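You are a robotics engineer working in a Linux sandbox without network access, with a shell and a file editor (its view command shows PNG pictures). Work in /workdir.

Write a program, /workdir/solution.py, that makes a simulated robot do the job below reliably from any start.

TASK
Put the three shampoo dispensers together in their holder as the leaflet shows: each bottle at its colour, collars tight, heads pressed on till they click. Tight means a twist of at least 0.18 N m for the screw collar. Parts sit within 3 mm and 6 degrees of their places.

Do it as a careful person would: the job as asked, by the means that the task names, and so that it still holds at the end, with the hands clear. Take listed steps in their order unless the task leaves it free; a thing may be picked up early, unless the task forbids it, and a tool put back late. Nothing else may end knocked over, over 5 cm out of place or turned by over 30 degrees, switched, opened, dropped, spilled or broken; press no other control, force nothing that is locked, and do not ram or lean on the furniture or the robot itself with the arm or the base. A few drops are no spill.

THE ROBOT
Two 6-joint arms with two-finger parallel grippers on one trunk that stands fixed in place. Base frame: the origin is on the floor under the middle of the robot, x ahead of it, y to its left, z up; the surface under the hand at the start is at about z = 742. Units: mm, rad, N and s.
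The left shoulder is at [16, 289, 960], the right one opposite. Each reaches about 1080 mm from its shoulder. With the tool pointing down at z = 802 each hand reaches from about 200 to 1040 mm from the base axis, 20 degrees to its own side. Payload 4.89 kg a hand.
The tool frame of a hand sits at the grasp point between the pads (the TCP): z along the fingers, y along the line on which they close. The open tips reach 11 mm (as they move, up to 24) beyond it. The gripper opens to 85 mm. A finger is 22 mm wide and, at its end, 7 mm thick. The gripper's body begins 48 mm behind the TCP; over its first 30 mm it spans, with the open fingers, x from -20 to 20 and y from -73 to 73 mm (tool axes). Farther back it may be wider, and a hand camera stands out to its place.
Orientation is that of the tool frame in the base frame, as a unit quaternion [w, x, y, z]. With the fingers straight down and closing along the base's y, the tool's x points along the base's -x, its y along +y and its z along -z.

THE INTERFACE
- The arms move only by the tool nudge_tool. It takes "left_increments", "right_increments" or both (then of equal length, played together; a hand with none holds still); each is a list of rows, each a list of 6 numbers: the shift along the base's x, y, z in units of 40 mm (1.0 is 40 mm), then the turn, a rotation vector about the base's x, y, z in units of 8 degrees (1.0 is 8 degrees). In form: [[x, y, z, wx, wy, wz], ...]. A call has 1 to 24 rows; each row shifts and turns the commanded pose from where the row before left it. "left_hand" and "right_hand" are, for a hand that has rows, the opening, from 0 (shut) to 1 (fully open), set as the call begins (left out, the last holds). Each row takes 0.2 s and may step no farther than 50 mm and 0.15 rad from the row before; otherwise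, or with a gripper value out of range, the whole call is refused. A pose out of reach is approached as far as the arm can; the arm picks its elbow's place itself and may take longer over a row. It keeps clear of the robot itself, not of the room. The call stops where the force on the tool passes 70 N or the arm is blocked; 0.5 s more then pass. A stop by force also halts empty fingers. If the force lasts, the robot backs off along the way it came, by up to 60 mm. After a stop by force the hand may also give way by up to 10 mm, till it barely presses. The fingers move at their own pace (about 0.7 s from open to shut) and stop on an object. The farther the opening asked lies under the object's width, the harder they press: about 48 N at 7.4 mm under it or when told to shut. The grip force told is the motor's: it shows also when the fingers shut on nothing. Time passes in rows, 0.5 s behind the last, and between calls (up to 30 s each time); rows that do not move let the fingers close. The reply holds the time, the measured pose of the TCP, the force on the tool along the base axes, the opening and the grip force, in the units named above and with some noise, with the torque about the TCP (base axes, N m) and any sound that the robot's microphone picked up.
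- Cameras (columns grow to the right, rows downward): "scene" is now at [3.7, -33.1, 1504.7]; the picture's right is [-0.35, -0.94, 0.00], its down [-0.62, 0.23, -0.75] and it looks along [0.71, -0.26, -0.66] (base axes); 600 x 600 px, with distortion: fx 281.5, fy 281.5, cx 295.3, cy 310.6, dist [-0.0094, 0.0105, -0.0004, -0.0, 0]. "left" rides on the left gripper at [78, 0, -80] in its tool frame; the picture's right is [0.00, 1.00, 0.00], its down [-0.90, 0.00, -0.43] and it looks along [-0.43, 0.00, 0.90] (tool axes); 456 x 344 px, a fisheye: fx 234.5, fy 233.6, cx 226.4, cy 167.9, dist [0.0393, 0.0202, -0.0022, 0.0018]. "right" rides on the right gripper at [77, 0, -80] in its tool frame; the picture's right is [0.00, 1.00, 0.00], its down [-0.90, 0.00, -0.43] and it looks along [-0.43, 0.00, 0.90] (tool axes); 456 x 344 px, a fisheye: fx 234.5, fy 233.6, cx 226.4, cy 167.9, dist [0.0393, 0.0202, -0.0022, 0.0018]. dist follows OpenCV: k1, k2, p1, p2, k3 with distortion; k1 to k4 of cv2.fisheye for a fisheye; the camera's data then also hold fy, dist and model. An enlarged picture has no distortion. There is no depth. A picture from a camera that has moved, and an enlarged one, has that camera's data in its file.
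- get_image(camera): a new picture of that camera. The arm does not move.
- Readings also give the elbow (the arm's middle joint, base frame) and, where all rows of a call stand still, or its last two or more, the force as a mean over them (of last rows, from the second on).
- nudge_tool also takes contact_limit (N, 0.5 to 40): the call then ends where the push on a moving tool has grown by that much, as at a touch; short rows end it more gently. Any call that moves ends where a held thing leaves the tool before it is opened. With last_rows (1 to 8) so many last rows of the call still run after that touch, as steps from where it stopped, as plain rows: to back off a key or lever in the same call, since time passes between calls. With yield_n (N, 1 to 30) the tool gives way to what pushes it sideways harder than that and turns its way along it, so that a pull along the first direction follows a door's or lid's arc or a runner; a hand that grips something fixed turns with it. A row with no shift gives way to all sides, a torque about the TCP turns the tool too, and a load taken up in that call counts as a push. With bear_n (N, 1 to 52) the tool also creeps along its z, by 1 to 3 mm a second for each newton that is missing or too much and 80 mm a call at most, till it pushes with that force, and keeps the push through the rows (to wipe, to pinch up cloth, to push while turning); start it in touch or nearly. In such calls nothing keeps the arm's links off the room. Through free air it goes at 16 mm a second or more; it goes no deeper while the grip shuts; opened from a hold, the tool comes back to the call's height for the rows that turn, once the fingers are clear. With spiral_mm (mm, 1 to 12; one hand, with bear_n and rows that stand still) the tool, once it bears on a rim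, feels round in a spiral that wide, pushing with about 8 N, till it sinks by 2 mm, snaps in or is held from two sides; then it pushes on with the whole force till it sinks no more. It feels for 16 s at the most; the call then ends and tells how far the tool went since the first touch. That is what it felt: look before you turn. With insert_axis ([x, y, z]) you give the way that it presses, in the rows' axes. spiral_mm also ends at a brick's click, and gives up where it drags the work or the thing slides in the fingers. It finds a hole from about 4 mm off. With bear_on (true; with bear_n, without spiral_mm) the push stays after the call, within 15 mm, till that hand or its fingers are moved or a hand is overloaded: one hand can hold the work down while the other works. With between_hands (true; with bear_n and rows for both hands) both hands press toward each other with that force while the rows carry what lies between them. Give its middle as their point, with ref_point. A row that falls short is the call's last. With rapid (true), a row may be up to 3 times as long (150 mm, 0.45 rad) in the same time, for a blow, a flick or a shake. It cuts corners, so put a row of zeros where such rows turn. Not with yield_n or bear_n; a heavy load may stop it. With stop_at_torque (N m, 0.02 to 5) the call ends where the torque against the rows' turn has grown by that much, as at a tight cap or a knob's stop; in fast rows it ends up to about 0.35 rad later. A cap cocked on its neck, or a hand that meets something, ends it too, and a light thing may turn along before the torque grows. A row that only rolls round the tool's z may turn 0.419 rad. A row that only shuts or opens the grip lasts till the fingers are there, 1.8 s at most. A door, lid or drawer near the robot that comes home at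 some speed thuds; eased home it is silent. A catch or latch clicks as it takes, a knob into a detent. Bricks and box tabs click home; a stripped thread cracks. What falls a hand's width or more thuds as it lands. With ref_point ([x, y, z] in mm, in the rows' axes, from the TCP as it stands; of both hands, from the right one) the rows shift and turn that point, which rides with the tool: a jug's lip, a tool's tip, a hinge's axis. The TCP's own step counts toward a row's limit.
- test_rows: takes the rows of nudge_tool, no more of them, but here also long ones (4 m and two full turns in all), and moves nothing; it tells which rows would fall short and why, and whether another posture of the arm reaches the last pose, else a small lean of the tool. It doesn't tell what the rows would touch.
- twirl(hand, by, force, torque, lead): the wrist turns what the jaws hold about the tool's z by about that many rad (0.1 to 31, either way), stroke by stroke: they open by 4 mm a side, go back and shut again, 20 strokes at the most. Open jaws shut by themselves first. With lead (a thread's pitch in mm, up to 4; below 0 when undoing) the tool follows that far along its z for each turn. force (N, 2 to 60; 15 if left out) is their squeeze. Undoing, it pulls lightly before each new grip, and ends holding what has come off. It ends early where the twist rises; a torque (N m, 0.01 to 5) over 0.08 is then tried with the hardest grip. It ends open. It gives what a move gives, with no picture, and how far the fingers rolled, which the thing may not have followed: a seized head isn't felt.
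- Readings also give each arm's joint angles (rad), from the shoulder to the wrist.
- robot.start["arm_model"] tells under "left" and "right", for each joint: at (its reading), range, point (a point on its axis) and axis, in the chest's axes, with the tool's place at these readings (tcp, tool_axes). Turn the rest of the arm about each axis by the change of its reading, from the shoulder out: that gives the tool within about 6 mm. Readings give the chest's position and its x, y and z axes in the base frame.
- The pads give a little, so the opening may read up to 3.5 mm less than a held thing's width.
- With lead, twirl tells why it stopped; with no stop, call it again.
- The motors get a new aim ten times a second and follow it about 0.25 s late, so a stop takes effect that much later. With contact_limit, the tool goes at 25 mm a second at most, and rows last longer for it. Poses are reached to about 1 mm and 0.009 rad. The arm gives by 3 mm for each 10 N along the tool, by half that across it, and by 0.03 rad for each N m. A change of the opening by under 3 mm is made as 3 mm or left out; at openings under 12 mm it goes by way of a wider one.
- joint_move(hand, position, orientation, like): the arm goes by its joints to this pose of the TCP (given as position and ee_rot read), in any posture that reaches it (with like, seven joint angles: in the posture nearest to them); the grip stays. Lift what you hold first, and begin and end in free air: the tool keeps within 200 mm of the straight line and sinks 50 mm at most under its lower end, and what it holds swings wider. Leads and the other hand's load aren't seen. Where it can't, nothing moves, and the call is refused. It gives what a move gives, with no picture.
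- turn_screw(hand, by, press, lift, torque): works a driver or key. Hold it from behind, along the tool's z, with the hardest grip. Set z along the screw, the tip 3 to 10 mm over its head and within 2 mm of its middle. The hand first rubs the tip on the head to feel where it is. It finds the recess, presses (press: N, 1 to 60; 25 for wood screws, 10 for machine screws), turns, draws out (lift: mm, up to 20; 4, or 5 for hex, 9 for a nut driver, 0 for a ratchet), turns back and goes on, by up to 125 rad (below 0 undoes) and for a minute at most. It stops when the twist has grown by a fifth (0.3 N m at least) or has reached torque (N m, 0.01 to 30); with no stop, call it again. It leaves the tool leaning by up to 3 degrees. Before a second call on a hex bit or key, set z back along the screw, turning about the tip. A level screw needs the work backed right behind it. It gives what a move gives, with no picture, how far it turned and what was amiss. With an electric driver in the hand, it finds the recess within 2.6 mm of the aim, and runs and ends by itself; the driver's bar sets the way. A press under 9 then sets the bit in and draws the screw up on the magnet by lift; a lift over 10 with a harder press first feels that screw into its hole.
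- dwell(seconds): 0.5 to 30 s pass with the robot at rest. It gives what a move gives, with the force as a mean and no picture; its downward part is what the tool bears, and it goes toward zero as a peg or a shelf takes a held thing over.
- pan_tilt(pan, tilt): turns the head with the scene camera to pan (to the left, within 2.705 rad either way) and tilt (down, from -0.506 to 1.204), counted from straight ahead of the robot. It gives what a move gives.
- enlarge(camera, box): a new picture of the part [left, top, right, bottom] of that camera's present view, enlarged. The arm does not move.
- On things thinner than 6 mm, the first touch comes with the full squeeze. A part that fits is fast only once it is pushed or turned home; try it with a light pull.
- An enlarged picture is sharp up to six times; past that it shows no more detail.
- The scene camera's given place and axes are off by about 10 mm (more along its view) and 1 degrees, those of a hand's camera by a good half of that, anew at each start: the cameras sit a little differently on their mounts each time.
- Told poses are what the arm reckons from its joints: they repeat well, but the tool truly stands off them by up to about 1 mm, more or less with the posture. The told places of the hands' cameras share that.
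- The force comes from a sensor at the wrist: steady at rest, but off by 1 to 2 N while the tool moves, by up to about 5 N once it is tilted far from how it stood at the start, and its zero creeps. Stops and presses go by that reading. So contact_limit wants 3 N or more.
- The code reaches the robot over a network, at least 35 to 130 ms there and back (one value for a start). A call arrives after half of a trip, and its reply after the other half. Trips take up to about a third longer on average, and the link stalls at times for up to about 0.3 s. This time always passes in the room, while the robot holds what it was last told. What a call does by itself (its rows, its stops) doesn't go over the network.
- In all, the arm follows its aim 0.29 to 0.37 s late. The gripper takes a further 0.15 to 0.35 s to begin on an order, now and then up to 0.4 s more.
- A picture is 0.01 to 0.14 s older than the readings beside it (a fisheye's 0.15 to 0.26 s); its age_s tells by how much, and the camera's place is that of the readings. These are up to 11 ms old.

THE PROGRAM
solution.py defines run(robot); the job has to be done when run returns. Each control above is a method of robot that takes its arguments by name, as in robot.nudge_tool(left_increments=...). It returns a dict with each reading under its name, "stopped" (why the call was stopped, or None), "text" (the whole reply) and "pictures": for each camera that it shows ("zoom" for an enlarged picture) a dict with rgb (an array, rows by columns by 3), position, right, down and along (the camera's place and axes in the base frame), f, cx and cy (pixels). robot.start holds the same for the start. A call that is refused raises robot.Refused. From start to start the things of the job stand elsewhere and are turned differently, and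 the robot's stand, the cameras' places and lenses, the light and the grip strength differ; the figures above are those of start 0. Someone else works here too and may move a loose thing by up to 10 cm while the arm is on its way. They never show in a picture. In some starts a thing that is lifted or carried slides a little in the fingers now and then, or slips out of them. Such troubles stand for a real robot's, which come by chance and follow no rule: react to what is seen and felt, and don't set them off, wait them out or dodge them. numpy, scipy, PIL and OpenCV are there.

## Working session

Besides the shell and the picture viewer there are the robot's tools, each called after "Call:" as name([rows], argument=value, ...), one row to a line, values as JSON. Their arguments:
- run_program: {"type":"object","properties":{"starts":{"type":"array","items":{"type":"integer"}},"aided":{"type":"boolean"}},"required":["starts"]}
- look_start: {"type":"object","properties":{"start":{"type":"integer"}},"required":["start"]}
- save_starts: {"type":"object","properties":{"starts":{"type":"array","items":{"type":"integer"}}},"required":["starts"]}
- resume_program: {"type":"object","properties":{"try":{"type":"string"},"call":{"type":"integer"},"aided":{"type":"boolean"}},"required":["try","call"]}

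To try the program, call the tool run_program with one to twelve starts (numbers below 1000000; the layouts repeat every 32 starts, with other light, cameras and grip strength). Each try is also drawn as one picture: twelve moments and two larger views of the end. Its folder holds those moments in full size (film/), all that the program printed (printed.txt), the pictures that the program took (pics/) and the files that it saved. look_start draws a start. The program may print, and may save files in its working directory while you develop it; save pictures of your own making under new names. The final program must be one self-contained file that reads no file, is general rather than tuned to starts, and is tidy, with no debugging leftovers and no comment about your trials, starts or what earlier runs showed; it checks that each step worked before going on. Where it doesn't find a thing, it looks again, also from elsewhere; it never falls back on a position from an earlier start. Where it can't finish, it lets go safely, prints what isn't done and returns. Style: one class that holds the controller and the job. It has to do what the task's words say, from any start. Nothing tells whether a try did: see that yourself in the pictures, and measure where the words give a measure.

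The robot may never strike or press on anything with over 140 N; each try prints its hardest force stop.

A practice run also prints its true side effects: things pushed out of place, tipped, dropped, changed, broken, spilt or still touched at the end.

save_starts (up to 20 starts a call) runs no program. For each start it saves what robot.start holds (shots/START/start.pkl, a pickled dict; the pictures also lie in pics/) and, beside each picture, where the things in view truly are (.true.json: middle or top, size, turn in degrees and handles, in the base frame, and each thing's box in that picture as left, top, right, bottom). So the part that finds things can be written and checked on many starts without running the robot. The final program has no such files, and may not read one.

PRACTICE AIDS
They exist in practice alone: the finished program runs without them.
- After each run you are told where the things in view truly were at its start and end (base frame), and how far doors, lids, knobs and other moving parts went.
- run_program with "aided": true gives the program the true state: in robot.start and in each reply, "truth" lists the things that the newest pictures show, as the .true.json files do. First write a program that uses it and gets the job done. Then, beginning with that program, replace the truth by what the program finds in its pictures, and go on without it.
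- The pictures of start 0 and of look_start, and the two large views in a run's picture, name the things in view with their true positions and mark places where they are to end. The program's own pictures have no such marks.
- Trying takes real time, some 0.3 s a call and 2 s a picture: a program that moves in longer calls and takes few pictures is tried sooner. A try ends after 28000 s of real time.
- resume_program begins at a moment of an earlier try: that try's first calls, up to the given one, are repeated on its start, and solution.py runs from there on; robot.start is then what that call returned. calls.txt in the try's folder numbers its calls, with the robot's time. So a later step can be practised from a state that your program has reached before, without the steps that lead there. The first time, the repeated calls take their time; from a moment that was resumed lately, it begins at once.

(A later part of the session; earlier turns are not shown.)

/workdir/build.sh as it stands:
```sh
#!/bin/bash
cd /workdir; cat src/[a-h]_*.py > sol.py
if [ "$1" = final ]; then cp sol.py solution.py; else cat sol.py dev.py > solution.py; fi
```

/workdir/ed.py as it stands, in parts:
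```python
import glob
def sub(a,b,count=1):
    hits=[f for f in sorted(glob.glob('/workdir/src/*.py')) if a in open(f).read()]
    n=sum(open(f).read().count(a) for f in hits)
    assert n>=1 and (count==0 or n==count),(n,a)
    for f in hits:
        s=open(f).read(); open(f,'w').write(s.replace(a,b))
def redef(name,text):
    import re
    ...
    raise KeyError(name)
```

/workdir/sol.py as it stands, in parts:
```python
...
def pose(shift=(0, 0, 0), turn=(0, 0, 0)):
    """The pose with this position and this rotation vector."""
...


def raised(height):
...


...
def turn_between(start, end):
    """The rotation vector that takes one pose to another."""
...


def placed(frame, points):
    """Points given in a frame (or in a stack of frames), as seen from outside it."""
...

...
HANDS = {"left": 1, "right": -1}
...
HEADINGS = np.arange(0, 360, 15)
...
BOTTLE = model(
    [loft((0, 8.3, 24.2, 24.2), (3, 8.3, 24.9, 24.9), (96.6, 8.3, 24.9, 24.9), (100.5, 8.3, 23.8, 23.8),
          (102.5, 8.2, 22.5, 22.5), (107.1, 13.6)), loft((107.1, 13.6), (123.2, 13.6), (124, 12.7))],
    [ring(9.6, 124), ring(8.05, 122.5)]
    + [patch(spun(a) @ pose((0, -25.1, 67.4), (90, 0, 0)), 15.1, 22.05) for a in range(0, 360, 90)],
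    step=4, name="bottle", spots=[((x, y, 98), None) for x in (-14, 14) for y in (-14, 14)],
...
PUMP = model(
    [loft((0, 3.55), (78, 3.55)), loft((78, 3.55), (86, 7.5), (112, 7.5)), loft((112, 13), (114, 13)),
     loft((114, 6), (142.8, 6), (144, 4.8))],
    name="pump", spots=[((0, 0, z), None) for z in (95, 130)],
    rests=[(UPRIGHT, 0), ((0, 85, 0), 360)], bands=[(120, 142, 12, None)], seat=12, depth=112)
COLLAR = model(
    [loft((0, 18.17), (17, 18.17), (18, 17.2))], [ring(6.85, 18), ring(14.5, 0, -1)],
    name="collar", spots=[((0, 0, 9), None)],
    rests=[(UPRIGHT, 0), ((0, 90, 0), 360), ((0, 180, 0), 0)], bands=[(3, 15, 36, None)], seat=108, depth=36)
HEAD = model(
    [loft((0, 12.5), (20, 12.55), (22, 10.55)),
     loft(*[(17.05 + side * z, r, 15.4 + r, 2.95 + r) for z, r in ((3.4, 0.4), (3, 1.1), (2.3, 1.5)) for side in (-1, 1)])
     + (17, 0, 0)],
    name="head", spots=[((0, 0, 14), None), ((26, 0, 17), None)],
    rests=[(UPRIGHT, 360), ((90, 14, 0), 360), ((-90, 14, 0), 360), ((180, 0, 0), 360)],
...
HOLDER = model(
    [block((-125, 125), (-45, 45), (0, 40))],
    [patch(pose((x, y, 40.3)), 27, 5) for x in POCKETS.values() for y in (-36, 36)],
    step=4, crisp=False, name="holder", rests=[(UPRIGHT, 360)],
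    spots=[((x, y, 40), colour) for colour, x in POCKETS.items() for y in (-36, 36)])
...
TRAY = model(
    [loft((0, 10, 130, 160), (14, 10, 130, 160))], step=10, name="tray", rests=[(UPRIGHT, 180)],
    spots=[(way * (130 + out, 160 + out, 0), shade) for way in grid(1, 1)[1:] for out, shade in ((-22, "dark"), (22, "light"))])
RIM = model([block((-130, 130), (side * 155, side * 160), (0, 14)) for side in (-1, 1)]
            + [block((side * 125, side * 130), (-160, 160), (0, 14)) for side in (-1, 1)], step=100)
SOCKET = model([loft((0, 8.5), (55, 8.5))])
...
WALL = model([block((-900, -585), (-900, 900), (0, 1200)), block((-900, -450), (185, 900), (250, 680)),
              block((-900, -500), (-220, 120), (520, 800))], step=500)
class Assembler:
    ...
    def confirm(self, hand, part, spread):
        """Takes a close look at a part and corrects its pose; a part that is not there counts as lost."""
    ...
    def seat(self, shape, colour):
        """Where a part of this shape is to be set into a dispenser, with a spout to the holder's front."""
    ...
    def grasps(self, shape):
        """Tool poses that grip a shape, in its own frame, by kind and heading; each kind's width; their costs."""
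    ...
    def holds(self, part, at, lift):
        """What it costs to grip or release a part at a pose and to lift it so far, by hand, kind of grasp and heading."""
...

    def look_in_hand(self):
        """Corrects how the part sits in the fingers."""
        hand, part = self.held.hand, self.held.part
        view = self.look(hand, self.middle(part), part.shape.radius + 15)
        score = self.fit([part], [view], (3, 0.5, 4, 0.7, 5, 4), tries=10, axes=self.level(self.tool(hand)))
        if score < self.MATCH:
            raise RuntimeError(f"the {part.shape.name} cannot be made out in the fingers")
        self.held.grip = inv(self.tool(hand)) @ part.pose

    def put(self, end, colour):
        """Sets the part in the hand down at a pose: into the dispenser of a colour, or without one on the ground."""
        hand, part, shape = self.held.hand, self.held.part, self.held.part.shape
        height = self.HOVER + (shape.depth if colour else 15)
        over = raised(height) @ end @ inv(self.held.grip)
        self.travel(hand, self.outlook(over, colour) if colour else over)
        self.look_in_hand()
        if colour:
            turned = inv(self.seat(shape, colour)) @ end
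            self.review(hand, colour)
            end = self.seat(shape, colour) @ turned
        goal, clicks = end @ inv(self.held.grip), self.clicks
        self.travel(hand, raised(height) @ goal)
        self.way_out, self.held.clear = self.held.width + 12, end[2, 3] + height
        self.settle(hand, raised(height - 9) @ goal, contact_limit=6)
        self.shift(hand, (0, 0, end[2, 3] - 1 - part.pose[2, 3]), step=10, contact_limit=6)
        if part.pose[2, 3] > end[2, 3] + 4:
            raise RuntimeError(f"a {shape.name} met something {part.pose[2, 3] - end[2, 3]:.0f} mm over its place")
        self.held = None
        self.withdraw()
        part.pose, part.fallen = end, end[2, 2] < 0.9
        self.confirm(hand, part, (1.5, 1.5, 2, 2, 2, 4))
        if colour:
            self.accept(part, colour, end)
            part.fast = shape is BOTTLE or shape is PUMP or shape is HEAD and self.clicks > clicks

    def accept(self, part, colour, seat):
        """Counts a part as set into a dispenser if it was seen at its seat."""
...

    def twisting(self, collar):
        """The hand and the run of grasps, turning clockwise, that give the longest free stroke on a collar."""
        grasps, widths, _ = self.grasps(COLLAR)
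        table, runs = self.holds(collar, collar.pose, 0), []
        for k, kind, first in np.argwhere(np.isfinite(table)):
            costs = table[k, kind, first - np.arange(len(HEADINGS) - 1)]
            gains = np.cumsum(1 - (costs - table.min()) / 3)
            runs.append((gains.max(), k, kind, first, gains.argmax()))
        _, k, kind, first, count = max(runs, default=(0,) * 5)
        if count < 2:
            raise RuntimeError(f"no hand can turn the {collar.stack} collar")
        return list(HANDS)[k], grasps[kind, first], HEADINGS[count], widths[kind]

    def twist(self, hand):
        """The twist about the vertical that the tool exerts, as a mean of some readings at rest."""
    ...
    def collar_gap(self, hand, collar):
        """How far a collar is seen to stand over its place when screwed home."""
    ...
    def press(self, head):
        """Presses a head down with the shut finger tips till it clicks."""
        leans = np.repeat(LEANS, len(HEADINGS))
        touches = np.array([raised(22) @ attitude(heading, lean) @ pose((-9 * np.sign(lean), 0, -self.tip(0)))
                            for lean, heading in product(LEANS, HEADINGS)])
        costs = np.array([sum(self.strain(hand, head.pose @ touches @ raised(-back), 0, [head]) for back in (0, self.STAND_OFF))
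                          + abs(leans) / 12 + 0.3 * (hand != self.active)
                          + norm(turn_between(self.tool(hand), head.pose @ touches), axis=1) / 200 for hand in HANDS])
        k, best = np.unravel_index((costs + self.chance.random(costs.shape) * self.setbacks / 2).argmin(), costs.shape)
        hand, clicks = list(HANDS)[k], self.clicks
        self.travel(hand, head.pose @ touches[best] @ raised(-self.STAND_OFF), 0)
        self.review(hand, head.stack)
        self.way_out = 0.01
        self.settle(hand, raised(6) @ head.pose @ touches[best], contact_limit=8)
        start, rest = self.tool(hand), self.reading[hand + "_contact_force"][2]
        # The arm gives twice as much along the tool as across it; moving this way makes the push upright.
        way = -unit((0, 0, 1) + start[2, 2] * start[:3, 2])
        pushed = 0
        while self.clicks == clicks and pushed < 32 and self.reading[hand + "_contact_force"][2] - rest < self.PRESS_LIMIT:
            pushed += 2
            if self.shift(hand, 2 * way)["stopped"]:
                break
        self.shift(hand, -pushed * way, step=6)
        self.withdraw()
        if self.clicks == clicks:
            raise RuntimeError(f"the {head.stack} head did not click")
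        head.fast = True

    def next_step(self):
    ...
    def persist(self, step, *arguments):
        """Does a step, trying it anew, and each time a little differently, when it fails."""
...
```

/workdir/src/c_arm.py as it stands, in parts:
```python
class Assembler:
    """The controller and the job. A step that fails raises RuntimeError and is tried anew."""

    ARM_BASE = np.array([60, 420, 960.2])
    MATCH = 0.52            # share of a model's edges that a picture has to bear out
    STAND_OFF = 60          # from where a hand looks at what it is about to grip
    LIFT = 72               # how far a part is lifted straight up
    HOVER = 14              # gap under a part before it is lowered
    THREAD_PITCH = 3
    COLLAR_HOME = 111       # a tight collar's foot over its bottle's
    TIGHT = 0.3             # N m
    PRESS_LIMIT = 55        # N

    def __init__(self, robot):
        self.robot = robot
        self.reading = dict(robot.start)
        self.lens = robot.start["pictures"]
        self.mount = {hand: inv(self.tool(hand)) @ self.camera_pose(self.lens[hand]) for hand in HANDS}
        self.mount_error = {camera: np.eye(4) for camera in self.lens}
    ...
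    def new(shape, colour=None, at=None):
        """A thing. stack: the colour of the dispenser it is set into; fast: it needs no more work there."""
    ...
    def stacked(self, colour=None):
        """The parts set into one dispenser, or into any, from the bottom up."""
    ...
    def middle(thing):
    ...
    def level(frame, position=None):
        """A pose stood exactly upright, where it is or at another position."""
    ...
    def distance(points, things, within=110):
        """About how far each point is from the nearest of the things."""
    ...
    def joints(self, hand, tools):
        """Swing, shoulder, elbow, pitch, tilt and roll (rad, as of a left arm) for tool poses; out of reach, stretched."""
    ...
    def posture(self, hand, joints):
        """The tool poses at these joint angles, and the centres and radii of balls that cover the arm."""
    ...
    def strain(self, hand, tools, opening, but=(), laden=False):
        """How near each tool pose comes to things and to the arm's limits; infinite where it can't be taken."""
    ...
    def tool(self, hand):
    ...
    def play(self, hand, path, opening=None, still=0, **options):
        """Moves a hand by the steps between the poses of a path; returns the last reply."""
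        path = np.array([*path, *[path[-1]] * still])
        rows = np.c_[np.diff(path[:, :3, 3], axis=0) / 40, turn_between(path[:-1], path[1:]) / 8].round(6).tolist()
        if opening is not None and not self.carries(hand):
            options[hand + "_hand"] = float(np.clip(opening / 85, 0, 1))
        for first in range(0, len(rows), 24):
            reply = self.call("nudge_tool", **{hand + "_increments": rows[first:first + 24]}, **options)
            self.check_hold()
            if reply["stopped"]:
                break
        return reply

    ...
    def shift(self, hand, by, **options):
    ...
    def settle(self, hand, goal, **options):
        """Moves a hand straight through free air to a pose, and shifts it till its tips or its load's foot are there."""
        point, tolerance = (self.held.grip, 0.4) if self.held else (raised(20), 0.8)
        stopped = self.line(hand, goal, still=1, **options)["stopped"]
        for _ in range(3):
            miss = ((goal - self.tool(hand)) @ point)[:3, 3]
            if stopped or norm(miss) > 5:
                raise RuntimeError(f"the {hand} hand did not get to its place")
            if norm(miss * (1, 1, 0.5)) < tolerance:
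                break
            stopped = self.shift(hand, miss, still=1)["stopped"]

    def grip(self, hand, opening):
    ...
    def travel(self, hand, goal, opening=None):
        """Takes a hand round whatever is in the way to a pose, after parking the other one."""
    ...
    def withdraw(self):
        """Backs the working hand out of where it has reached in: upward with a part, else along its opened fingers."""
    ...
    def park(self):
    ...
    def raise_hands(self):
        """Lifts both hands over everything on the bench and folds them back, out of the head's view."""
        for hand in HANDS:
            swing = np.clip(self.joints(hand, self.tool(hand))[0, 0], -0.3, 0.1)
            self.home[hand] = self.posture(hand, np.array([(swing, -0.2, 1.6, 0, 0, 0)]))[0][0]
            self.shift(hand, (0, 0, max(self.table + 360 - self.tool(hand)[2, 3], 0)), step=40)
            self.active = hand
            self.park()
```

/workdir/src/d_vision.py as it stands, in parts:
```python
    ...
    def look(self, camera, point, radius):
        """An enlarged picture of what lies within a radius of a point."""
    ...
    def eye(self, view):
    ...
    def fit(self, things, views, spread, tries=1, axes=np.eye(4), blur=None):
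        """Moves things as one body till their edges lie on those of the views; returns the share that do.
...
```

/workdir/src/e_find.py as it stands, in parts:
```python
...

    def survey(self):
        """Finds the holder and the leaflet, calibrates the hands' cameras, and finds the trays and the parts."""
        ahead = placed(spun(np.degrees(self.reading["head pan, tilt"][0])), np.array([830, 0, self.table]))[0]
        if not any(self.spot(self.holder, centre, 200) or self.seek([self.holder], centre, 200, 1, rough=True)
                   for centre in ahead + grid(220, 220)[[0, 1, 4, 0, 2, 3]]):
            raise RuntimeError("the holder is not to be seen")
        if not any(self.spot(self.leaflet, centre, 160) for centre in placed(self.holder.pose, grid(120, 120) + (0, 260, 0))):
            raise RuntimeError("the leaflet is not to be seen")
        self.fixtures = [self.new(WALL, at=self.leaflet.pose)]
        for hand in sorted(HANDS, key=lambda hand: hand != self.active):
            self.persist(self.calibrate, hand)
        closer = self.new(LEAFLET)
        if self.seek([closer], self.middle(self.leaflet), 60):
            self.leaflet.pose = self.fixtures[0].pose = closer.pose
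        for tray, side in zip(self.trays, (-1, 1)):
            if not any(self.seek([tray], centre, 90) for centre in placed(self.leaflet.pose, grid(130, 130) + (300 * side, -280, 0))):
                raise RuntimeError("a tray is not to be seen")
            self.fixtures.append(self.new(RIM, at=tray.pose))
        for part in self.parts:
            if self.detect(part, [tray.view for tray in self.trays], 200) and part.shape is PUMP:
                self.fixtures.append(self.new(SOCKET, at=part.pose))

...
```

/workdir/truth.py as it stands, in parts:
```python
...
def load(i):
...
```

```bash
cd /workdir && grep nudge runs/007_start16/printed.txt | sed 's/ee_rot[^|]*|//; s/contact_force[^|]*|//; s/ft_torque.*//; s/pics=.. //; s/nudge_tool//; s/time_s[^|]*|//; s/ right {}.*:://' | cut -c1-140 | head -34 | tail -30;  W=200 ./lg 17 9 1170 1230 'fit holder' | grep -B7 -A1 'met some'; grep -h "hand=28\|stop_at" runs/017_start9/log.txt | sed 's/  */ /g' | cut -c1-170 | head -20
```

```text
#5   position: [851.6, 2.7, 886.5] |   mean force: [0.63, -0.06, 0.28] | 
#7  right {'right_hand': 0.5882352941176471} [1.6s] stopped=None ::  position: [851.6, 2.8, 886.6] |   mean force: [0.51, -0.1, 0.22] | 
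#8   position: [849.9, 1.2, 944.5] |   
#9  right {'right_hand': 0.5294117647058824} [1.2s] stopped=None ::  position: [729.2, -220.6, 961.7] |   
#10   position: [731.8, -221.8, 770.3] |   
#11   position: [730.3, -221.8, 770.4] |   
#12  right {'right_hand': 0.0} [1.6s] stopped=None ::  position: [730.3, -221.8, 770.5] |   mean force: [0.88, -0.06, 1.33] | 
#13   position: [730.5, -221.8, 956.6] |   
#16   position: [850.3, 2.6, 941.2] |   
#17   position: [850.5, 2.4, 941.6] |   
#19  right {'contact_limit': 4} [3.5s] stopped=stopped in row 9 (right hand): the force on the tool changed by as much as was asked; the com
#21   position: [851.6, 2.7, 930.2] |   mean force: [0.21, -0.19, 3.03] | 
#22   position: [851.8, 2.6, 930.2] |   mean force: [-0.43, 0.07, 5.08] | 
#23   position: [851.7, 2.7, 929.9] |   mean force: [0.11, 0.39, 6.1] | 
#24   position: [851.9, 2.7, 929.9] |   mean force: [-0.49, 0.49, 7.91] | 
#25   position: [851.9, 2.7, 929.9] |   mean force: [-0.68, 0.54, 8.42] | 
#26   position: [851.5, 2.7, 928.5] |   mean force: [0.24, 0.45, 8.43] | 
#27   position: [851.9, 2.6, 928.4] |   mean force: [-0.7, 0.44, 9.54] | 
#28   position: [852.0, 2.6, 928.2] |   mean force: [-1.13, 0.45, 11.04] | 
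#29   position: [851.7, 2.7, 928.0] |   mean force: [-0.36, 0.51, 11.24] | 
#30   position: [851.4, 2.5, 925.8] |   mean force: [-0.7, -0.21, 10.48] | 
#31   position: [851.7, 2.5, 925.8] |   mean force: [-1.48, -0.26, 11.6] | 
#32   position: [851.6, 2.6, 925.6] |   mean force: [-0.88, -0.73, 13.4] | 
#33   position: [851.7, 2.5, 925.4] |   mean force: [-1.57, -0.23, 15.07] | 
#34   position: [851.9, 2.8, 925.2] |   mean force: [-2.03, -1.39, 16.23] | 
#35   position: [851.5, 2.5, 925.1] |   mean force: [-0.79, -0.47, 17.56] | 
#36   position: [851.8, 2.5, 924.9] |   mean force: [-1.88, -0.39, 19.07] | 
#37   position: [851.8, 2.5, 924.8] |   mean force: [-2.1, -0.23, 19.34] | 
#38   position: [851.6, 2.5, 924.7] |   mean force: [-0.95, -0.16, 20.62] | 
#39   position: [851.7, 2.6, 924.3] |   mean force: [-2.49, -0.35, 22.64] | 
1171 1569 fit bottle 3 [1171] 0.70 share 0.32 moved [-0 -0 0] [0 0 0.4] [806.5 113.9 804.2] yaw 79.6 tilt 0.0 ERR [0.5 -0.1 -0.8] true yaw -100.0 tilt 0
1172 1572 ~ r 3 [-0.1 0.8 -23.1 -0.5 1.1 -3.4] p [803.6 114.3 943.9] F [0.3 -0.5 1] T [0.12, 0.1, 0.02] w 24.4 g 38.2 
1173 1573 ~ r 2 [-0.1 -0.5 -8.9 0 0.1 -0.2] contact_limit=6 p [803.1 113.3 935.1] F [0.2 -0.4 1.8] T [0.09, 0.09, 0.02] w 24.4 g 38.1 
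1174 1574 ~ r 2 [0.3 0.5 -0.1 0 0 0] p [803.1 113.2 935] F [0.2 -0.7 1.6] T [0.11, 0.1, 0.02] w 24.4 g 38.3 
1175 1575 ~ r 2 [0.3 0.6 -0 0 0 0] p [804.1 114.6 934.7] F [-0.2 -0.5 1.3] T [0.07, 0.04, 0.03] w 24.4 g 37.2 
1176 1576 ~ r 2 [-0.7 -0.8 0.3 0 0 0] p [803 113.8 935] F [-0.1 -0.6 0.9] T [0.09, 0.05, 0.03] w 24.4 g 37.7 
1177 1578 ~ r 2 [0 0 -19 0 0 0] contact_limit=6 p [803.3 114.1 926.7] F [0.3 -0.3 0.1] T [0.07, 0.09, 0.02] w 24.4 g 38.0 !! stopped in row 2 (right hand): the force on the tool changed by as much as 
1177 1578 !! TROUBLE a head met something 10 mm over its place
1177 1578 > install [3093s cpu 78]
 152 277 ~ r 1 [0. 0. 0. 0. 0. 0.] _hand=28 p [ 728.1 -241.8 765.5] F [-0.2 0.5 0.2] T [-0.01, -0.08, -0.04] w 36.4 g 38.2 
 168 305 ~ r 12 [ -4.5 5.6 -0.7 0. 0. -90. ] stop_at_torque=0.15 p [812.7 195.5 890. ] F [0.4 0.3 3. ] T [0.09, 0.01, 0.08] w 36.4 g 18.2 
 175 318 ~ r 12 [ -3.9 5.9 -0.7 0. 0. -90. ] stop_at_torque=0.15 p [813.4 196.4 889.8] F [-0.6 -1.5 2.3] T [0.08, -0.12, 0.08] w 36.4 g 18.2 
 182 332 ~ r 12 [ -4.3 6.9 -0.7 0. 0. -90. ] stop_at_torque=0.15 p [812.5 196.8 889.5] F [-0.6 -0.2 1.5] T [0.07, -0.13, -0.01] w 36.4 g 18.1 !! stopped in row 12 (right 
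 189 343 ~ r 1 [0. 0. 0. 0. 0. 0.] _hand=28 p [817.6 190.6 889.4] F [-0.2 0.8 -0.1] T [0.01, -0.04, -0.02] w 36.0 g 37.9 
 287 450 ~ r 10 [ -3.6 8. -0.6 0. 0. -75. ] stop_at_torque=0.15 p [811.1 195.4 887.5] F [-0.2 -0.4 1.7] T [-0.03, -0.23, -0.02] w 36.4 g 17.3 !! stopped in row 10 (right 
 294 461 ~ r 1 [0. 0. 0. 0. 0. 0.] _hand=28 p [815.4 189. 887.3] F [0.1 1. 0. ] T [-0.03, -0.02, -0.02] w 36.4 g 38.4 
 377 554 ~ r 12 [ -3.9 5.8 -0.7 0. 0. -90. ] stop_at_torque=0.15 p [812.3 196.3 885.8] F [ 0.6 -0.7 3.1] T [0.13, -0.08, 0.07] w 36.4 g 18.6 
 384 568 ~ r 12 [ -4.4 5.5 -0.7 0. 0. -90. ] stop_at_torque=0.15 p [813. 196.3 885.8] F [ 0.2 -1. 2.6] T [0.08, -0.11, 0.09] w 36.4 g 18.7 
 391 581 ~ r 12 [ -3.8 5.7 -0.7 0. 0. -90. ] stop_at_torque=0.15 p [812.9 196.3 885.5] F [-0.1 -0.7 2.1] T [0.15, -0.05, 0.06] w 36.4 g 18.7 !! stopped in row 12 (right h
 398 592 ~ r 1 [0. 0. 0. 0. 0. 0.] _hand=28 p [817.4 190.5 884.9] F [-0.2 0.7 0.2] T [-0.06, -0.05, -0.02] w 36.4 g 38.0 
 497 700 ~ r 10 [ -4.5 4.5 -0.6 0. 0. -75. ] stop_at_torque=0.15 p [812.8 194.7 883.7] F [0. 0.1 3.7] T [0.05, -0.04, 0.07] w 36.4 g 18.7 
 504 712 ~ r 10 [ -3.9 4.2 -0.6 0. 0. -75. ] stop_at_torque=0.15 p [812.9 195.3 882.5] F [ 0.9 -1.6 2.8] T [0.0, -0.16, 0.08] w 36.0 g 18.3 
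 511 723 ~ r 1 [0. 0. 0. 0. 0. 0.] _hand=28 p [816.8 191.2 882.6] F [0.3 0.8 0.3] T [-0.06, 0.05, 0.04] w 36.0 g 38.4 
 594 813 ~ r 10 [ -4.2 5.6 -0.6 0. 0. -75. ] stop_at_torque=0.15 p [815.5 192.3 881.9] F [0.4 0.4 0.5] T [0.04, -0.01, -0.03] w 35.6 g 17.3 !! stopped in row 3 (right han
 601 822 ~ r 1 [0. 0. 0. 0. 0. 0.] _hand=28 p [816.8 191.5 881.5] F [0.2 0.4 0. ] T [0.03, 0.05, 0.03] w 36.0 g 38.3 
 618 845 ~ r 1 [0. 0. 0. 0. 0. 0.] _hand=28 p [763.7 -94.3 764.6] F [ 0.2 -0.1 1.2] T [0.0, 0.1, 0.02] w 35.6 g 38.1 
 634 876 ~ r 20 [ -5.2 8.6 -1.2 0. 0. -150. ] stop_at_torque=0.15 p [802. 116.8 890.5] F [0.2 0. 3.4] T [0.18, 0.03, 0.12] w 36.4 g 17.9 
 642 895 ~ r 20 [ -6.9 8.8 -1.2 0. 0. -150. ] stop_at_torque=0.15 p [800. 115.4 889.1] F [-0.4 -1.2 2.2] T [0.14, 0.16, 0.07] w 36.0 g 18.4 !! stopped in row 18 (right ha
 649 907 ~ r 1 [0. 0. 0. 0. 0. 0.] _hand=28 p [807.9 109.7 889.2] F [0.9 0.1 0.8] T [-0.05, 0.08, 0.08] w 35.6 g 38.1 
```

```bash
cd /workdir && python - <<'E'
from ed import *
redef('twist','')
redef('twisting','''
    def twisting(self, collar):
        """The hand and grasp for the longest free stroke on a collar, and how far it may turn back and forward from there."""
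        (grasps, widths, _), table, runs = self.grasps(COLLAR), self.holds(collar, collar.pose, 0), []
        for k, kind in np.argwhere(np.isfinite(table).any(2)):
            entry = table[k, kind].argmin()
            costs = np.roll(self.strain(list(HANDS)[k], collar.pose @ grasps[kind], widths[kind] + 12, [collar]), -entry)
            back, forward = (HEADINGS[np.r_[side > costs.min() + 1.2, True].argmax()] for side in (costs[1:], costs[:0:-1]))
            runs.append((min(back + forward, 360) / (3 + table[k, kind, entry]), k, kind, entry, back, forward))
        _, k, kind, entry, back, forward = max(runs, default=(0,) * 6)
        if back + forward < 30:
            raise RuntimeError(f"no hand can turn the {collar.stack} collar")
        return list(HANDS)[k], grasps[kind, entry], widths[kind], back, forward
''')
redef('wind','''
    def wind(self, hand, collar, angle, step=7.5, **options):
        """Turns a hand clockwise about a collar's axis, following the thread."""
        start = pose(-collar.pose[:3, 3]) @ self.tool(hand)
        angles = np.linspace(0, -angle, int(abs(angle) / step) + 2)
        return self.play(hand, [pose((0, 0, self.THREAD_PITCH * a / 360), (0, 0, a)) @ start for a in angles], **options)
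''')
redef('tighten','''
    def pull_tight(self, hand, collar, width):
        """Turns a collar on in small steps with a firm grip; tells whether the twist rose to that of a tight one."""
        self.grip(hand, width + 4)
        rest = self.grip(hand, width - 8)[hand + "_ft_torque"][2]
        for count in range(12):
            twist = self.wind(hand, collar, 2)[hand + "_ft_torque"][2] - rest
            if twist > self.TIGHT or count > 2 and twist < 0.12:
                break
        return twist > self.TIGHT

    def tighten(self, collar):
        """Runs a collar down its thread, stroke by stroke, in a grip so light that it slips at the end; then pulls it tight."""
        hand, grasp, width, back, forward = self.twisting(collar)
        self.travel(hand, collar.pose @ grasp @ raised(-self.STAND_OFF), width + 12)
        gap = self.collar_gap(hand, collar)
        self.way_out, entry = width + 12, pose(-collar.pose[:3, 3]) @ collar.pose @ grasp
        self.settle(hand, collar.pose @ grasp, contact_limit=8)
        self.wind(hand, collar, -back, step=18, rapid=True)
        for _ in range(1900 // (back + forward) + 2):
            self.settle(hand, pose(collar.pose[:3, 3], (0, 0, back)) @ entry)
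            start, stroke = self.tool(hand), back + forward
            last = gap < 0.7 + self.THREAD_PITCH * stroke / 360
            if last:
                stroke = min(stroke - 12, 40 + 360 * max(gap, 0) / self.THREAD_PITCH)
            self.grip(hand, width - 3)
            if gap > 8:
                self.shift(hand, (0, 0, -1))
            if self.wind(hand, collar, stroke, stop_at_torque=0.35)["stopped"] or last:
                collar.fast = self.pull_tight(hand, collar, width)
            self.grip(hand, width + 12)
            turned = (10 - turn_between(start, self.tool(hand))[2]) % 360 - 10
            collar.pose = raised(-min(self.THREAD_PITCH * turned / 360, gap)) @ collar.pose
            self.wind(hand, collar, back * collar.fast - turned, step=18, rapid=True, still=2)
            gap = self.collar_gap(hand, collar)
            if collar.fast:
                break
        self.withdraw()
        collar.fast &= gap < 1.5
        if not collar.fast:
            raise RuntimeError(f"the {collar.stack} collar is not home and tight")
''')
sub("TIGHT = 0.3             # N m","TIGHT = 0.38            # N m while turning, which leaves over 0.18 at rest")
sub("(self.held.grip, 0.4) if self.held else (raised(20), 0.8)","(self.held.grip, 0.7) if self.held else (raised(20), 1.2)")
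sub('''        self.shift(hand, (0, 0, end[2, 3] - 1 - part.pose[2, 3]), step=10, contact_limit=6)
        if part.pose[2, 3] > end[2, 3] + 4:
            raise RuntimeError(f"a {shape.name} met something {part.pose[2, 3] - end[2, 3]:.0f} mm over its place")
        self.held = None
        self.withdraw()
        part.pose, part.fallen = end, end[2, 2] < 0.9
        self.confirm(hand, part, (1.5, 1.5, 2, 2, 2, 4))
        if colour:
            self.accept(part, colour, end)
''','''        stiff = shape is HEAD and colour
        self.shift(hand, (0, 0, end[2, 3] - 1 - part.pose[2, 3]), step=2 if stiff else 10, contact_limit=15 if stiff else 6)
        short = part.pose[2, 3] - end[2, 3]
        if short > (11 if stiff else 4):
            raise RuntimeError(f"a {shape.name} met something {short:.0f} mm over its place")
        self.held = None
        self.withdraw()
        part.pose, part.fallen = raised(max(short, 0)) @ end, end[2, 2] < 0.9
        self.confirm(hand, part, (1.5, 1.5, 3, 2, 2, 4))
        if colour:
            self.accept(part, colour, raised(np.clip(part.pose[2, 3] - end[2, 3], 0, 11 if stiff else 0)) @ end)
''')
redef('look_in_hand','''
    def look_in_hand(self):
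        """Corrects how the part sits in the fingers, if it has slid."""
        hand, part = self.held.hand, self.held.part
        view, axes = self.look(hand, self.middle(part), part.shape.radius + 15), self.level(self.tool(hand))
        steady, kept = self.fit([part], [view], (0.3, 0.3, 0.3, 0.1, 0.1, 2), axes=axes, blur=0.7), part.pose
        slid = self.fit([part], [view], (3, 0.5, 4, 0.7, 5, 4), tries=10, axes=axes)
        if max(steady, slid) < 0.4:
            raise RuntimeError(f"the {part.shape.name} cannot be made out in the fingers")
        part.pose = part.pose if slid > steady + 0.04 else kept
        self.held.grip = inv(self.tool(hand)) @ part.pose
''')
sub('''        head.fast = True
''','''        head.pose, head.fast = self.level(head.pose, self.seat(HEAD, head.stack)[:3, 3]), True
''')
E
./build.sh; cat truth.py; ls shots | wc -l; ls shots/3 shots/3/pics
```

```text
import json,pickle,numpy as np
def load(i):
    T={}
    for c in ['scene','left','right']:
        d=json.load(open(f'/workdir/shots/{i}/pics/000_{c}.true.json'))
        for t in d['things']:
            T[(t['name'],tuple(t['centre']) if 'centre' in t else ())]=t
    return pickle.load(open(f'/workdir/shots/{i}/start.pkl','rb')),list(T.values())
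32
shots/3:
pics
start.pkl

shots/3/pics:
000_left.json
000_left.png
000_left.true.json
000_right.json
000_right.png
000_right.true.json
000_scene.json
000_scene.png
000_scene.true.json
```

```bash
cd /workdir && cat > fake.py <<'E'
"""planning-only simulator: perfect kinematics and vision"""
import sys,copy
from vt import *
import truth
class Fake(Assembler):
    def __init__(s,i,seed=0,verbose=False):
        st,T=truth.load(i); super().__init__(Record(start=st)); s.verbose=verbose; s.t=0; s.ev=[]; s.rng=np.random.default_rng(seed); s.chance=np.random.default_rng(seed)
        th=[t for t in map(thing,T) if t]; s.missing=[]
        s.table=[t for t in th if t.shape is HOLDER][0].pose[2,3]
        s.raise_hands()
        for p in [s.holder,s.leaflet,*s.trays,*s.parts]:
            c=[t for t in th if t.shape is p.shape and (p.shape is not BOTTLE or t.colour==p.colour)]
            if c: p.pose=c[0].pose; th=[t for t in th if t is not c[0]]
            else: s.missing.append(p.shape.name)
        s.fixtures=[s.new(WALL,at=s.leaflet.pose)]+[s.new(RIM,at=t.pose) for t in s.trays]+[s.new(SOCKET,at=p.pose) for p in s.parts if p.shape is PUMP]
    def call(s,control,**k):
        if control!='nudge_tool': return s.reading
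        h='left' if 'left_increments' in k else 'right'; T=s.tool(h)
        for r in np.array(k[h+'_increments']):
            lim=3 if k.get('rapid') else 1
            assert norm(r[:3])*40<=50*lim and np.radians(norm(r[3:])*8)<=.15*lim,r
            T=pose(T[:3,3]+r[:3]*40,r[3:]*8)@pose(-T[:3,3])@T; s.t+=max(.2,norm(r[:3])*40/25 if 'contact_limit' in k else 0)
            j=s.joints(h,T)[0]
            if not j[2]>.1 or abs(j[5])>3.05: s.ev.append('REACH')
        s.t+=.6
        s.reading.update({h+'_position':T[:3,3],h+'_ee_rot':np.roll(Rotation.from_matrix(T[:3,:3]).as_quat(),1),'stopped':None})
        if h+'_hand' in k:
            w=k[h+'_hand']*85; s.reading[h+'_gripper_width']=w+8 if round(w+8) in (50,27,12,36,25) else w
        if s.held: s.held.part.pose=s.tool(s.held.hand)@s.held.grip
        if s.way_out==0.01: s.clicks+=1
        return s.reading
    def confirm(s,*a): pass
    def review(s,*a): pass
    def look_in_hand(s): pass
    def glance(s,*a): pass
    def collar_gap(s,hand,c): return c.pose[2,3]-s.stacked(c.stack)[0].pose[2,3]-s.COLLAR_HOME
    def pull_tight(s,hand,c,w): return s.collar_gap(hand,c)<.3
    def twisting(s,c):
        r=super().twisting(c); s.ev.append(f'T{r[0][0]}{s.lean(r[1])}/{r[3]+r[4]}'); return r
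    def lean(s,T): return round(np.degrees(np.arctan2(-T[2,0],-T[2,2])))
    def pick(s,part,hold):
        g=s.grasps(part.shape); s.ev.append(f'{part.shape.name[0].upper()}{"lr"[hold[0]]}{s.lean(g[0][hold[1:]])}'+'n'*int(g[1][hold[1]]==27)); super().pick(part,hold)
    def stopover(s,*a): s.ev.append('RELAY'); return super().stopover(*a)
    def next_step(s):
        try: return super().next_step()
        except RuntimeError as e: s.ev.append(f'<{e}>'); raise
    def go(s):
        try:
            for _ in range(50):
                if not s.persist(s.next_step): s.park(); return 'ok'
            return 'LOOP'
        except RuntimeError as e: return 'FAIL'
sol.print=lambda *a:None
def one(i):
    t=time.time(); f=Fake(i)
    if f.missing: return f'{i} missing {f.missing}'
    r=f.go(); return f'{i} {r} {f.t:.0f}s cpu{time.time()-t:.0f} '+' '.join(e for k,e in enumerate(f.ev) if e not in('REACH',) or f.ev[k-1]!=e)
if __name__=='__main__':
    from multiprocessing import Pool
    with Pool(2) as p:
        for r in p.imap(one,list(map(int,sys.argv[1:])) or range(32)): print(r[:420],flush=True)
E
export OMP_NUM_THREADS=1 OPENBLAS_NUM_THREADS=1; time python fake.py
```

```text
0 ok 542s cpu8 Br0 Br0 Br0 Pr0 Pr0 Pr0 Cr0 Tr0/330 Cr0 Tr0/315 Cr-12 Tr0/330 Hr12 Hr25 Hr0
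1 missing ['tray', 'tray']
2 ok 574s cpu17 Br0 Br0 Br0 Pr0 Pr12 Pr0 Cr-12 Tr0/315 Cr-25 Tr0/330 Cr0 Tr0/330 Hr12 RELAY Hl12 Hl25 RELAY Hl0 Hl45
3 ok 574s cpu8 Br0 Br12 Br0 Pr0 Pr25 Pr12 Cr12 Tr0/315 Cl35 Tl0/330 Cl25 Tl35/75 Hl35 Hl25 Hl12
4 ok 570s cpu12 Br0 Br0 Br0 Pr12 Pr0 Pr0 Cr-12 Tr0/330 Cr-25 Tr0/315 Cr0 Tr0/315 Hr12 RELAY Hl12 Hl25 Hl35
5 missing ['leaflet']
6 ok 551s cpu8 Br0 Br0 Br12 Pr-25 Pr-12 Pr12 Cr-25 Tr0/315 Cl35 Tl0/330 Cl0 Tl0/330 Hl25 Hl0 Hl0
7 ok 554s cpu8 Br12 Br0 Br0 Pr12 Pr12 Pr25 Cl12 Tl0/330 Cl12 Tl35/150 Cl0 Tl0/330 Hl25 Hl-12 Hl0
8 ok 557s cpu8 Br0 Br12 Br0 Pr25 Pr12 Pr12 Cl0 Tl0/330 Cl12 Tl25/150 Cl0 Tl0/315 Hl12 Hl0 Hl0
9 missing ['leaflet', 'tray']
10 missing ['tray']
11 missing ['leaflet']
12 missing ['tray']
13 ok 560s cpu8 Br0 Br25 Br0 Pr-35 Pr-25 Pr12 Cl25 Tl0/330 Cl-12 Tl0/315 Cl0 Tl0/330 Hl12 Hl0 Hl0
14 missing ['leaflet', 'tray']
15 missing ['tray', 'tray']
16 missing ['leaflet']
17 FAIL 6s cpu8 Br-12n <there is no free way for the right hand> Br-12n <there is no free way for the right hand> Br-12n <there is no free way for the right hand> Br25 <there is no free way for the right hand> Br35n <there is no free way for the right hand> Br12n <there is no free way for the right hand> Br12 <there is no free way for the right hand> Br-25 <there is no free way for the right hand> Br-35n <there is no
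18 ok 556s cpu8 Br0 Br0 Br0 Pr-25 Pr0 Pr12 Cr12 Tr0/330 Cr-25 Tr0/330 Cl0 Tl0/330 Hl25 Hl12 Hl0
19 missing ['leaflet']
20 missing ['leaflet']
21 missing ['tray']
22 missing ['leaflet', 'tray', 'tray']
23 missing ['tray']
24 ok 572s cpu8 Br12 Br-12 Br0 Pl12 Pl25 Pl25 Cl25 Tl35/105 Cl12 Tl25/150 Cl-12 Tl0/330 Hl12 Hl25 Hl12
25 missing ['tray']
26 missing ['leaflet', 'tray', 'tray']
27 missing ['tray']
28 ok 543s cpu7 Br0 Br12 Br0 Pr-12 Pr0 Pr12 Cr0 Tr0/330 Cr12 Tr0/330 Cl25 Tl35/135 Hl25 Hl35 Hl25
29 ok 588s cpu8 Br12 Br0 Br0 Pl12 Pl25 Pl35 Cl25 Tl35/90 Cl-25 Tl25/135 Cl-12 Tl12/180 Hl25 Hl35 Hl-12
30 missing ['leaflet']
31 missing ['leaflet']
real	1m0.260s
user	1m53.994s
sys	0m1.321s
```

```bash
cd /workdir && export OMP_NUM_THREADS=1 OPENBLAS_NUM_THREADS=1; python - <<'E'
s=open('fake.py').read()
s=s.replace("        s.fixtures=[s.new(WALL","""        yaw=[t['yaw'] for t in T if t['name']=='dip pump'][0]; s.missing=[m for m in s.missing if m not in('tray','leaflet')]
        mean=lambda sh:np.r_[np.mean([p.pose[:2,3] for p in s.parts if p.shape is sh and p.pose is not None],0),s.table]
        for k,P in enumerate([pose(mean(BOTTLE),(0,0,yaw))@pose((-8,-22,0)),pose(mean(COLLAR),(0,0,yaw))@pose((0,5,0))]):
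            c=[t for t in map(thing,T) if t and t.shape is TRAY and norm((t.pose-P)[:3,3])<100]; s.trays[k].pose=c[0].pose if c else P
        if s.leaflet.pose is None: s.leaflet.pose=s.trays[1].pose@pose((-292,272,0))
        if s.missing: return
        s.fixtures=[s.new(WALL""")
open('fake.py','w').write(s)
E
cat > t.py <<'E'
from fake import *
for i in range(32):
    f=Fake(i)
    if f.missing: print(i,f.missing); continue
    st=f.robot.start; out=[]
    for h in HANDS:
        g=Assembler(f.robot)
        for T in (g.tool(h),f.tool(h)):
            j=f.joints(h,T); _,c,r=f.posture(h,j); d=f.distance(c[0],f.fixtures[:1],400)-r; out.append(d.min().round())
    if min(out)<120: print(i,out,f.leaflet.pose[:2,3],turn_between(np.eye(4),f.leaflet.pose)[2].round(), placed(inv(f.leaflet.pose),c[0][d.argmin()]), g.joints(h,g.tool(h))[0,:3])
E
python t.py
```

```text
1 [np.float64(325.0), np.float64(325.0), np.float64(69.0), np.float64(58.0)] [623.  54.] 103.0 [[-330.04  740.06  642.73]] [-0.28  0.25  1.53]
2 [np.float64(325.0), np.float64(325.0), np.float64(53.0), np.float64(70.0)] [ 528. -176.] 80.0 [[-317.88  503.46  631.73]] [0.3  0.16 1.59]
3 [np.float64(325.0), np.float64(325.0), np.float64(44.0), np.float64(36.0)] [ 524. -132.] 81.0 [[-351.87  498.1   635.73]] [0.13 0.3  1.5 ]
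4 [np.float64(325.0), np.float64(325.0), np.float64(68.0), np.float64(97.0)] [ 526. -160.] 85.0 [[-293.47  139.6   707.36]] [0.22 0.12 1.59]
7 [np.float64(325.0), np.float64(325.0), np.float64(103.0), np.float64(102.0)] [559. -48.] 99.0 [[-288.01  249.03  703.36]] [-0.13  0.44  1.4 ]
8 [np.float64(325.0), np.float64(325.0), np.float64(98.0), np.float64(120.0)] [580. -66.] 103.0 [[-270.42  287.28  712.36]] [-0.05  0.32  1.57]
10 [np.float64(325.0), np.float64(325.0), np.float64(52.0), np.float64(33.0)] [578. -52.] 92.0 [[-355.12  615.38  646.73]] [-0.22  0.05  1.65]
12 [np.float64(325.0), np.float64(325.0), np.float64(72.0), np.float64(61.0)] [543. -57.] 94.0 [[-327.27  592.16  637.73]] [-0.17  0.05  1.83]
13 [np.float64(325.0), np.float64(325.0), np.float64(111.0), np.float64(107.0)] [557. -29.] 101.0 [[-280.99  647.12  627.73]] [-0.22  0.23  1.53]
15 [np.float64(325.0), np.float64(325.0), np.float64(36.0), np.float64(19.0)] [604. -49.] 90.0 [[-369.35  629.01  633.73]] [-0.1   0.21  1.51]
16 [np.float64(102.0), np.float64(106.0), np.float64(325.0), np.float64(325.0)] [1075.64    8.31] -88.0 [[  249.23 -1108.53   638.73]] [0.01 0.04 1.87]
17 [np.float64(325.0), np.float64(325.0), np.float64(9.0), np.float64(-28.0)] [566. -35.] 88.0 [[-415.73  576.23  626.73]] [-0.24  0.12  1.78]
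18 [np.float64(325.0), np.float64(325.0), np.float64(104.0), np.float64(103.0)] [ 541. -109.] 92.0 [[-285.11  576.12  643.73]] [-0.05  0.03  1.74]
21 [np.float64(325.0), np.float64(325.0), np.float64(57.0), np.float64(49.0)] [ 557. -109.] 87.0 [[-338.95  565.03  642.73]] [-0.09 -0.06  1.81]
22 [np.float64(83.0), np.float64(91.0), np.float64(325.0), np.float64(325.0)] [1089.29   53.69] -84.0 [[  209.26 -1127.38   645.73]] [ 0.12 -0.15  1.86]
23 [np.float64(325.0), np.float64(325.0), np.float64(49.0), np.float64(46.0)] [577. -34.] 95.0 [[-343.78  246.68  706.36]] [-0.04  0.33  1.48]
24 [np.float64(325.0), np.float64(325.0), np.float64(59.0), np.float64(59.0)] [581. -73.] 91.0 [[-331.4   225.02  705.36]] [-0.01  0.29  1.59]
25 [np.float64(325.0), np.float64(325.0), np.float64(103.0), np.float64(90.0)] [624. -61.] 96.0 [[-298.4   683.46  633.73]] [-0.23  0.06  1.63]
28 [np.float64(325.0), np.float64(325.0), np.float64(60.0), np.float64(51.0)] [ 536. -142.] 82.0 [[-336.79  517.57  631.73]] [0.08 0.14 1.51]
```

View /workdir/shots/17/pics/000_scene.png

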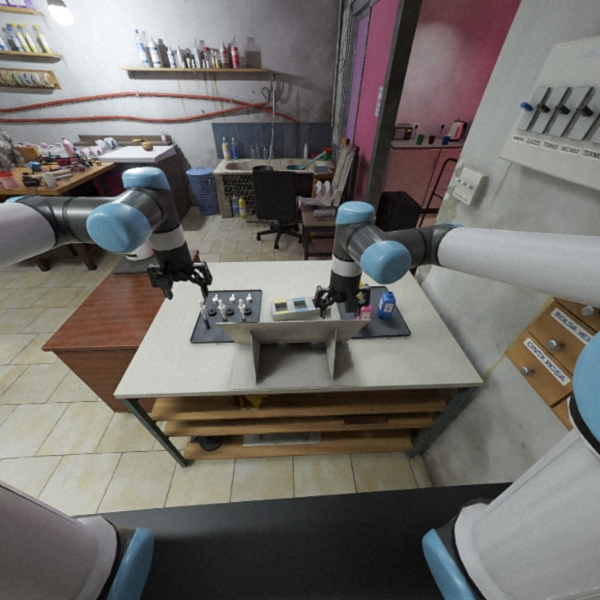

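```bash
cd /workdir && export OMP_NUM_THREADS=1 OPENBLAS_NUM_THREADS=1; python - <<'E'
from ed import *
sub("[0, 0], -0.3, 0.1)","[0, 0], -0.12, 0.1)")
sub("(swing, -0.2, 1.6, 0, 0, 0)","(swing, 0.1, 1.15, 0, 0, 0)")
sub("Lifts both hands over everything on the bench and folds them back, out of the head's view.","Lifts both hands high over the bench, out of the head's view and of each other's way.")
sub("        self.fixtures = [self.new(WALL, at=self.leaflet.pose)]\n","        self.place_wall(30)\n")
sub("            self.leaflet.pose = self.fixtures[0].pose = closer.pose\n","            self.leaflet.pose = closer.pose\n            self.place_wall(5)\n")
sub('''    def survey(self):''','''    def place_wall(self, gap):
        """Puts the wall where it belongs to the leaflet, but no nearer than the gap to the arms as they are parked."""
        wall = self.new(WALL, at=self.level(self.leaflet.pose))
        for hand in HANDS:
            _, (centres,), radii = self.posture(hand, self.joints(hand, self.home[hand]))
            wall.pose = wall.pose @ pose((min(0, *self.distance(centres, [wall]) - radii - gap), 0, 0))
        self.fixtures = [wall]

    def survey(self):''')
s=open('fake.py').read().replace("s.fixtures=[s.new(WALL,at=s.leaflet.pose)]+","s.place_wall(5); s.fixtures+=");open('fake.py','w').write(s)
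E
./build.sh; python fake.py
```

```text
0 ok 542s cpu8 Br0 Br0 Br0 Pr0 Pr0 Pr0 Cr0 Tr0/330 Cr0 Tr0/315 Cr-12 Tr0/330 Hr12 Hr25 Hr0
1 ok 563s cpu7 Br25 Br35n Br45n Pl35 Pl25 Pl12 Cl-25 Tl25/120 Cl12 Tl12/165 Cl0 Tl0/330 Hl25 Hl12 Hl0
2 ok 572s cpu16 Br0 Br0 Br0 Pr0 Pr12 Pr0 Cr-12 Tr0/315 Cr-25 Tr0/330 Cr0 Tr0/330 Hr12 RELAY Hl12 Hl25 RELAY Hl0 Hl45
3 ok 569s cpu8 Br0 Br12 Br0 Pr-12 Pr0 Pr25 Cr12 Tr0/315 Cl35 Tl0/330 Cl25 Tl35/75 Hl35 Hl25 Hl12
4 ok 569s cpu12 Br0 Br0 Br0 Pr12 Pr0 Pr0 Cr-12 Tr0/330 Cr-25 Tr0/315 Cr0 Tr0/315 Hr12 RELAY Hl12 Hl25 Hl35
5 ok 608s cpu8 Bl12 Bl12 Bl12 Pl-55 Pr25 Pr12 Cr12 Tr25/150 Cr25 Tr35/60 Cr0 Tr0/330 Hr25 Hr45 Hr0
6 ok 545s cpu9 Br0 Br0 Br12 Pr-25 Pr-12 <there is no free way for the right hand> Pr-12 Cr-25 Tr0/315 Cl35 Tl0/330 Cl0 Tl0/330 Hl25 Hl0 Hl0
7 ok 553s cpu8 Br12 Br0 Br0 Pr12 Pr12 Pr25 Cl12 Tl0/330 Cl12 Tl35/150 Cl0 Tl0/330 Hl25 Hl-12 Hl0
8 ok 559s cpu7 Br0 Br12 Br0 Pr25 Pr12 Pr12 Cl0 Tl0/330 Cl12 Tl25/150 Cl0 Tl0/315 Hl12 Hl0 Hl0
9 ok 534s cpu8 Bl12 Bl0 Bl0 Pl-25 Pl25 Pl35 Cl0 Tl0/315 Cl12 Tl0/330 Cr0 Tr0/330 Hl0 Hl0 Hl0
10 ok 583s cpu7 Br-25n Br12 Br0 Pl12 Pl12 Pl25 Cl-25 Tl25/105 Cl12 Tl25/150 Cl0 Tl0/315 Hl25 Hl12 Hl12
11 ok 574s cpu7 Bl12 Bl12 Bl12 Pr12 Pr25 Pr25 Cr-25 Tr25/105 Cr12 Tr25/150 Cr12 Tr0/330 Hr12 Hr25 Hr12
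12 ok 556s cpu7 Br0 Br0 Br-12 Pr12 Pr12 Pr25 Cl0 Tl0/315 Cl12 Tl25/135 Cl-12 Tl12/195 Hl12 Hl12 Hl0
13 ok 560s cpu7 Br0 Br25 Br0 Pr-35 Pr-25 Pr12 Cl25 Tl0/330 Cl-12 Tl0/315 Cl0 Tl0/330 Hl12 Hl0 Hl0
14 ok 577s cpu7 Bl12 Bl12 Bl0 Pr12 Pr25 Pr35 Cr25 Tr45/105 Cr12 Tr25/135 Cr12 Tr25/165 Hr-25 Hr25 Hr12
15 ok 629s cpu7 Br-25n Br12 Br0 Pl25 Pl25 Pl35 Cl-35 Tl35/75 Cl-25 Tl25/120 Cl-12 Tl35/150 Hl25 Hl35 Hl12
16 ok 586s cpu11 Bl12 Bl12 Bl0 Pr0 Pr12 Pr25 Cr-25 Tr25/120 Cr-12 Tr12/165 Cr0 Tr0/330 Hl12 Hl25 RELAY Hr0 Hr0
17 ok 590s cpu10 Br0 <there is no free way for the right hand> Br0 <there is no free way for the right hand> Br0 <there is no free way for the right hand> Br25 Br0 Br-35n Pr25 Pl12 Pl35 Cl25 Tl35/75 Cl12 Tl25/135 Cl-12 Tl0/330 Hl25 Hl35 Hl12
18 ok 557s cpu8 Br0 Br0 Br0 Pr-25 Pr0 Pr12 Cr12 Tr0/330 Cr-25 Tr0/330 Cl0 Tl0/330 Hl25 Hl12 Hl0
19 ok 534s cpu7 Bl0 Bl0 Bl12 Pl45 Pr12 Pr0 Cr12 Tr25/135 Cr0 Tr0/330 Cr0 Tr0/315 Hr12 Hr0 Hr0
20 ok 533s cpu7 Bl0 Bl-12 Bl0 Pl45 Pr12 Pr12 Cr0 Tr0/330 Cr12 Tr0/315 Cr0 Tr0/330 Hr12 Hr0 Hr0
21 ok 598s cpu7 Br0 Br12 Br0 Pr0 Pr25 Pl0 Cl-12 Tl12/150 Cl25 Tl25/75 Cl0 Tl0/315 Hl35 Hl12 Hl0
22 ok 584s cpu11 Bl0 Bl0 Bl0 Pl45 RELAY Pr-45 Pr12 Pr35 Cr12 Tr25/135 Cr0 Tr0/315 Cr0 Tr0/330 Hr-12 Hr0 Hr0
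23 ok 559s cpu7 Br0 Br12 Br-12n Pr-25 Pr12 Pr35 Cl12 Tl0/330 Cl12 Tl12/165 Cl0 Tl0/315 Hl12 Hl12 Hl0
24 ok 572s cpu7 Br12 Br-12 Br0 Pl12 Pl25 Pl25 Cl25 Tl35/105 Cl12 Tl25/150 Cl-12 Tl0/330 Hl12 Hl25 Hl12
25 ok 600s cpu7 Br0 Br25 Br0 Pl12 Pl12 Pl35 Cl25 Tl25/75 Cl-12 Tl12/150 Cl0 Tl0/315 Hl35 Hl12 Hl0
26 ok 752s cpu10 Bl25 Bl25 Bl25 RELAY Pr25 Pr-55 Pr35 Pr25 Cr25 Tr45/105 Cr45 Tr45/30 Cr12 Tr45/150 Hr35 Hl45 Hr25
27 ok 549s cpu9 Br0 Br0 Br0 Pr0 Pr0 Pr0 Cr0 Tr0/330 Cr0 Tr0/315 Cr-12 Tr0/330 Hr25 Hr0 Hr-12
28 ok 541s cpu7 Br0 Br12 Br0 Pr-12 Pr0 Pr12 Cr0 Tr0/330 Cr12 Tr0/330 Cl25 Tl35/135 Hl25 Hl35 Hl25
29 ok 587s cpu7 Br12 Br0 Br0 Pl12 Pl25 Pl35 Cl25 Tl35/90 Cl-25 Tl25/135 Cl-12 Tl12/180 Hl25 Hl35 Hl-12
30 ok 550s cpu7 Bl12 Bl12 Bl12 Pr0 Pr-25 Pr-12 Cr12 Tr35/150 Cr12 Tr0/315 Cr0 Tr0/330 Hr12 Hr12 Hr0
31 ok 587s cpu7 Bl12 Bl12 Bl12 Pr12 Pr25 Pr35 Cr-35 Tr35/90 Cr-25 Tr35/135 Cr12 Tr12/180 Hr25 Hr35 Hr12
```

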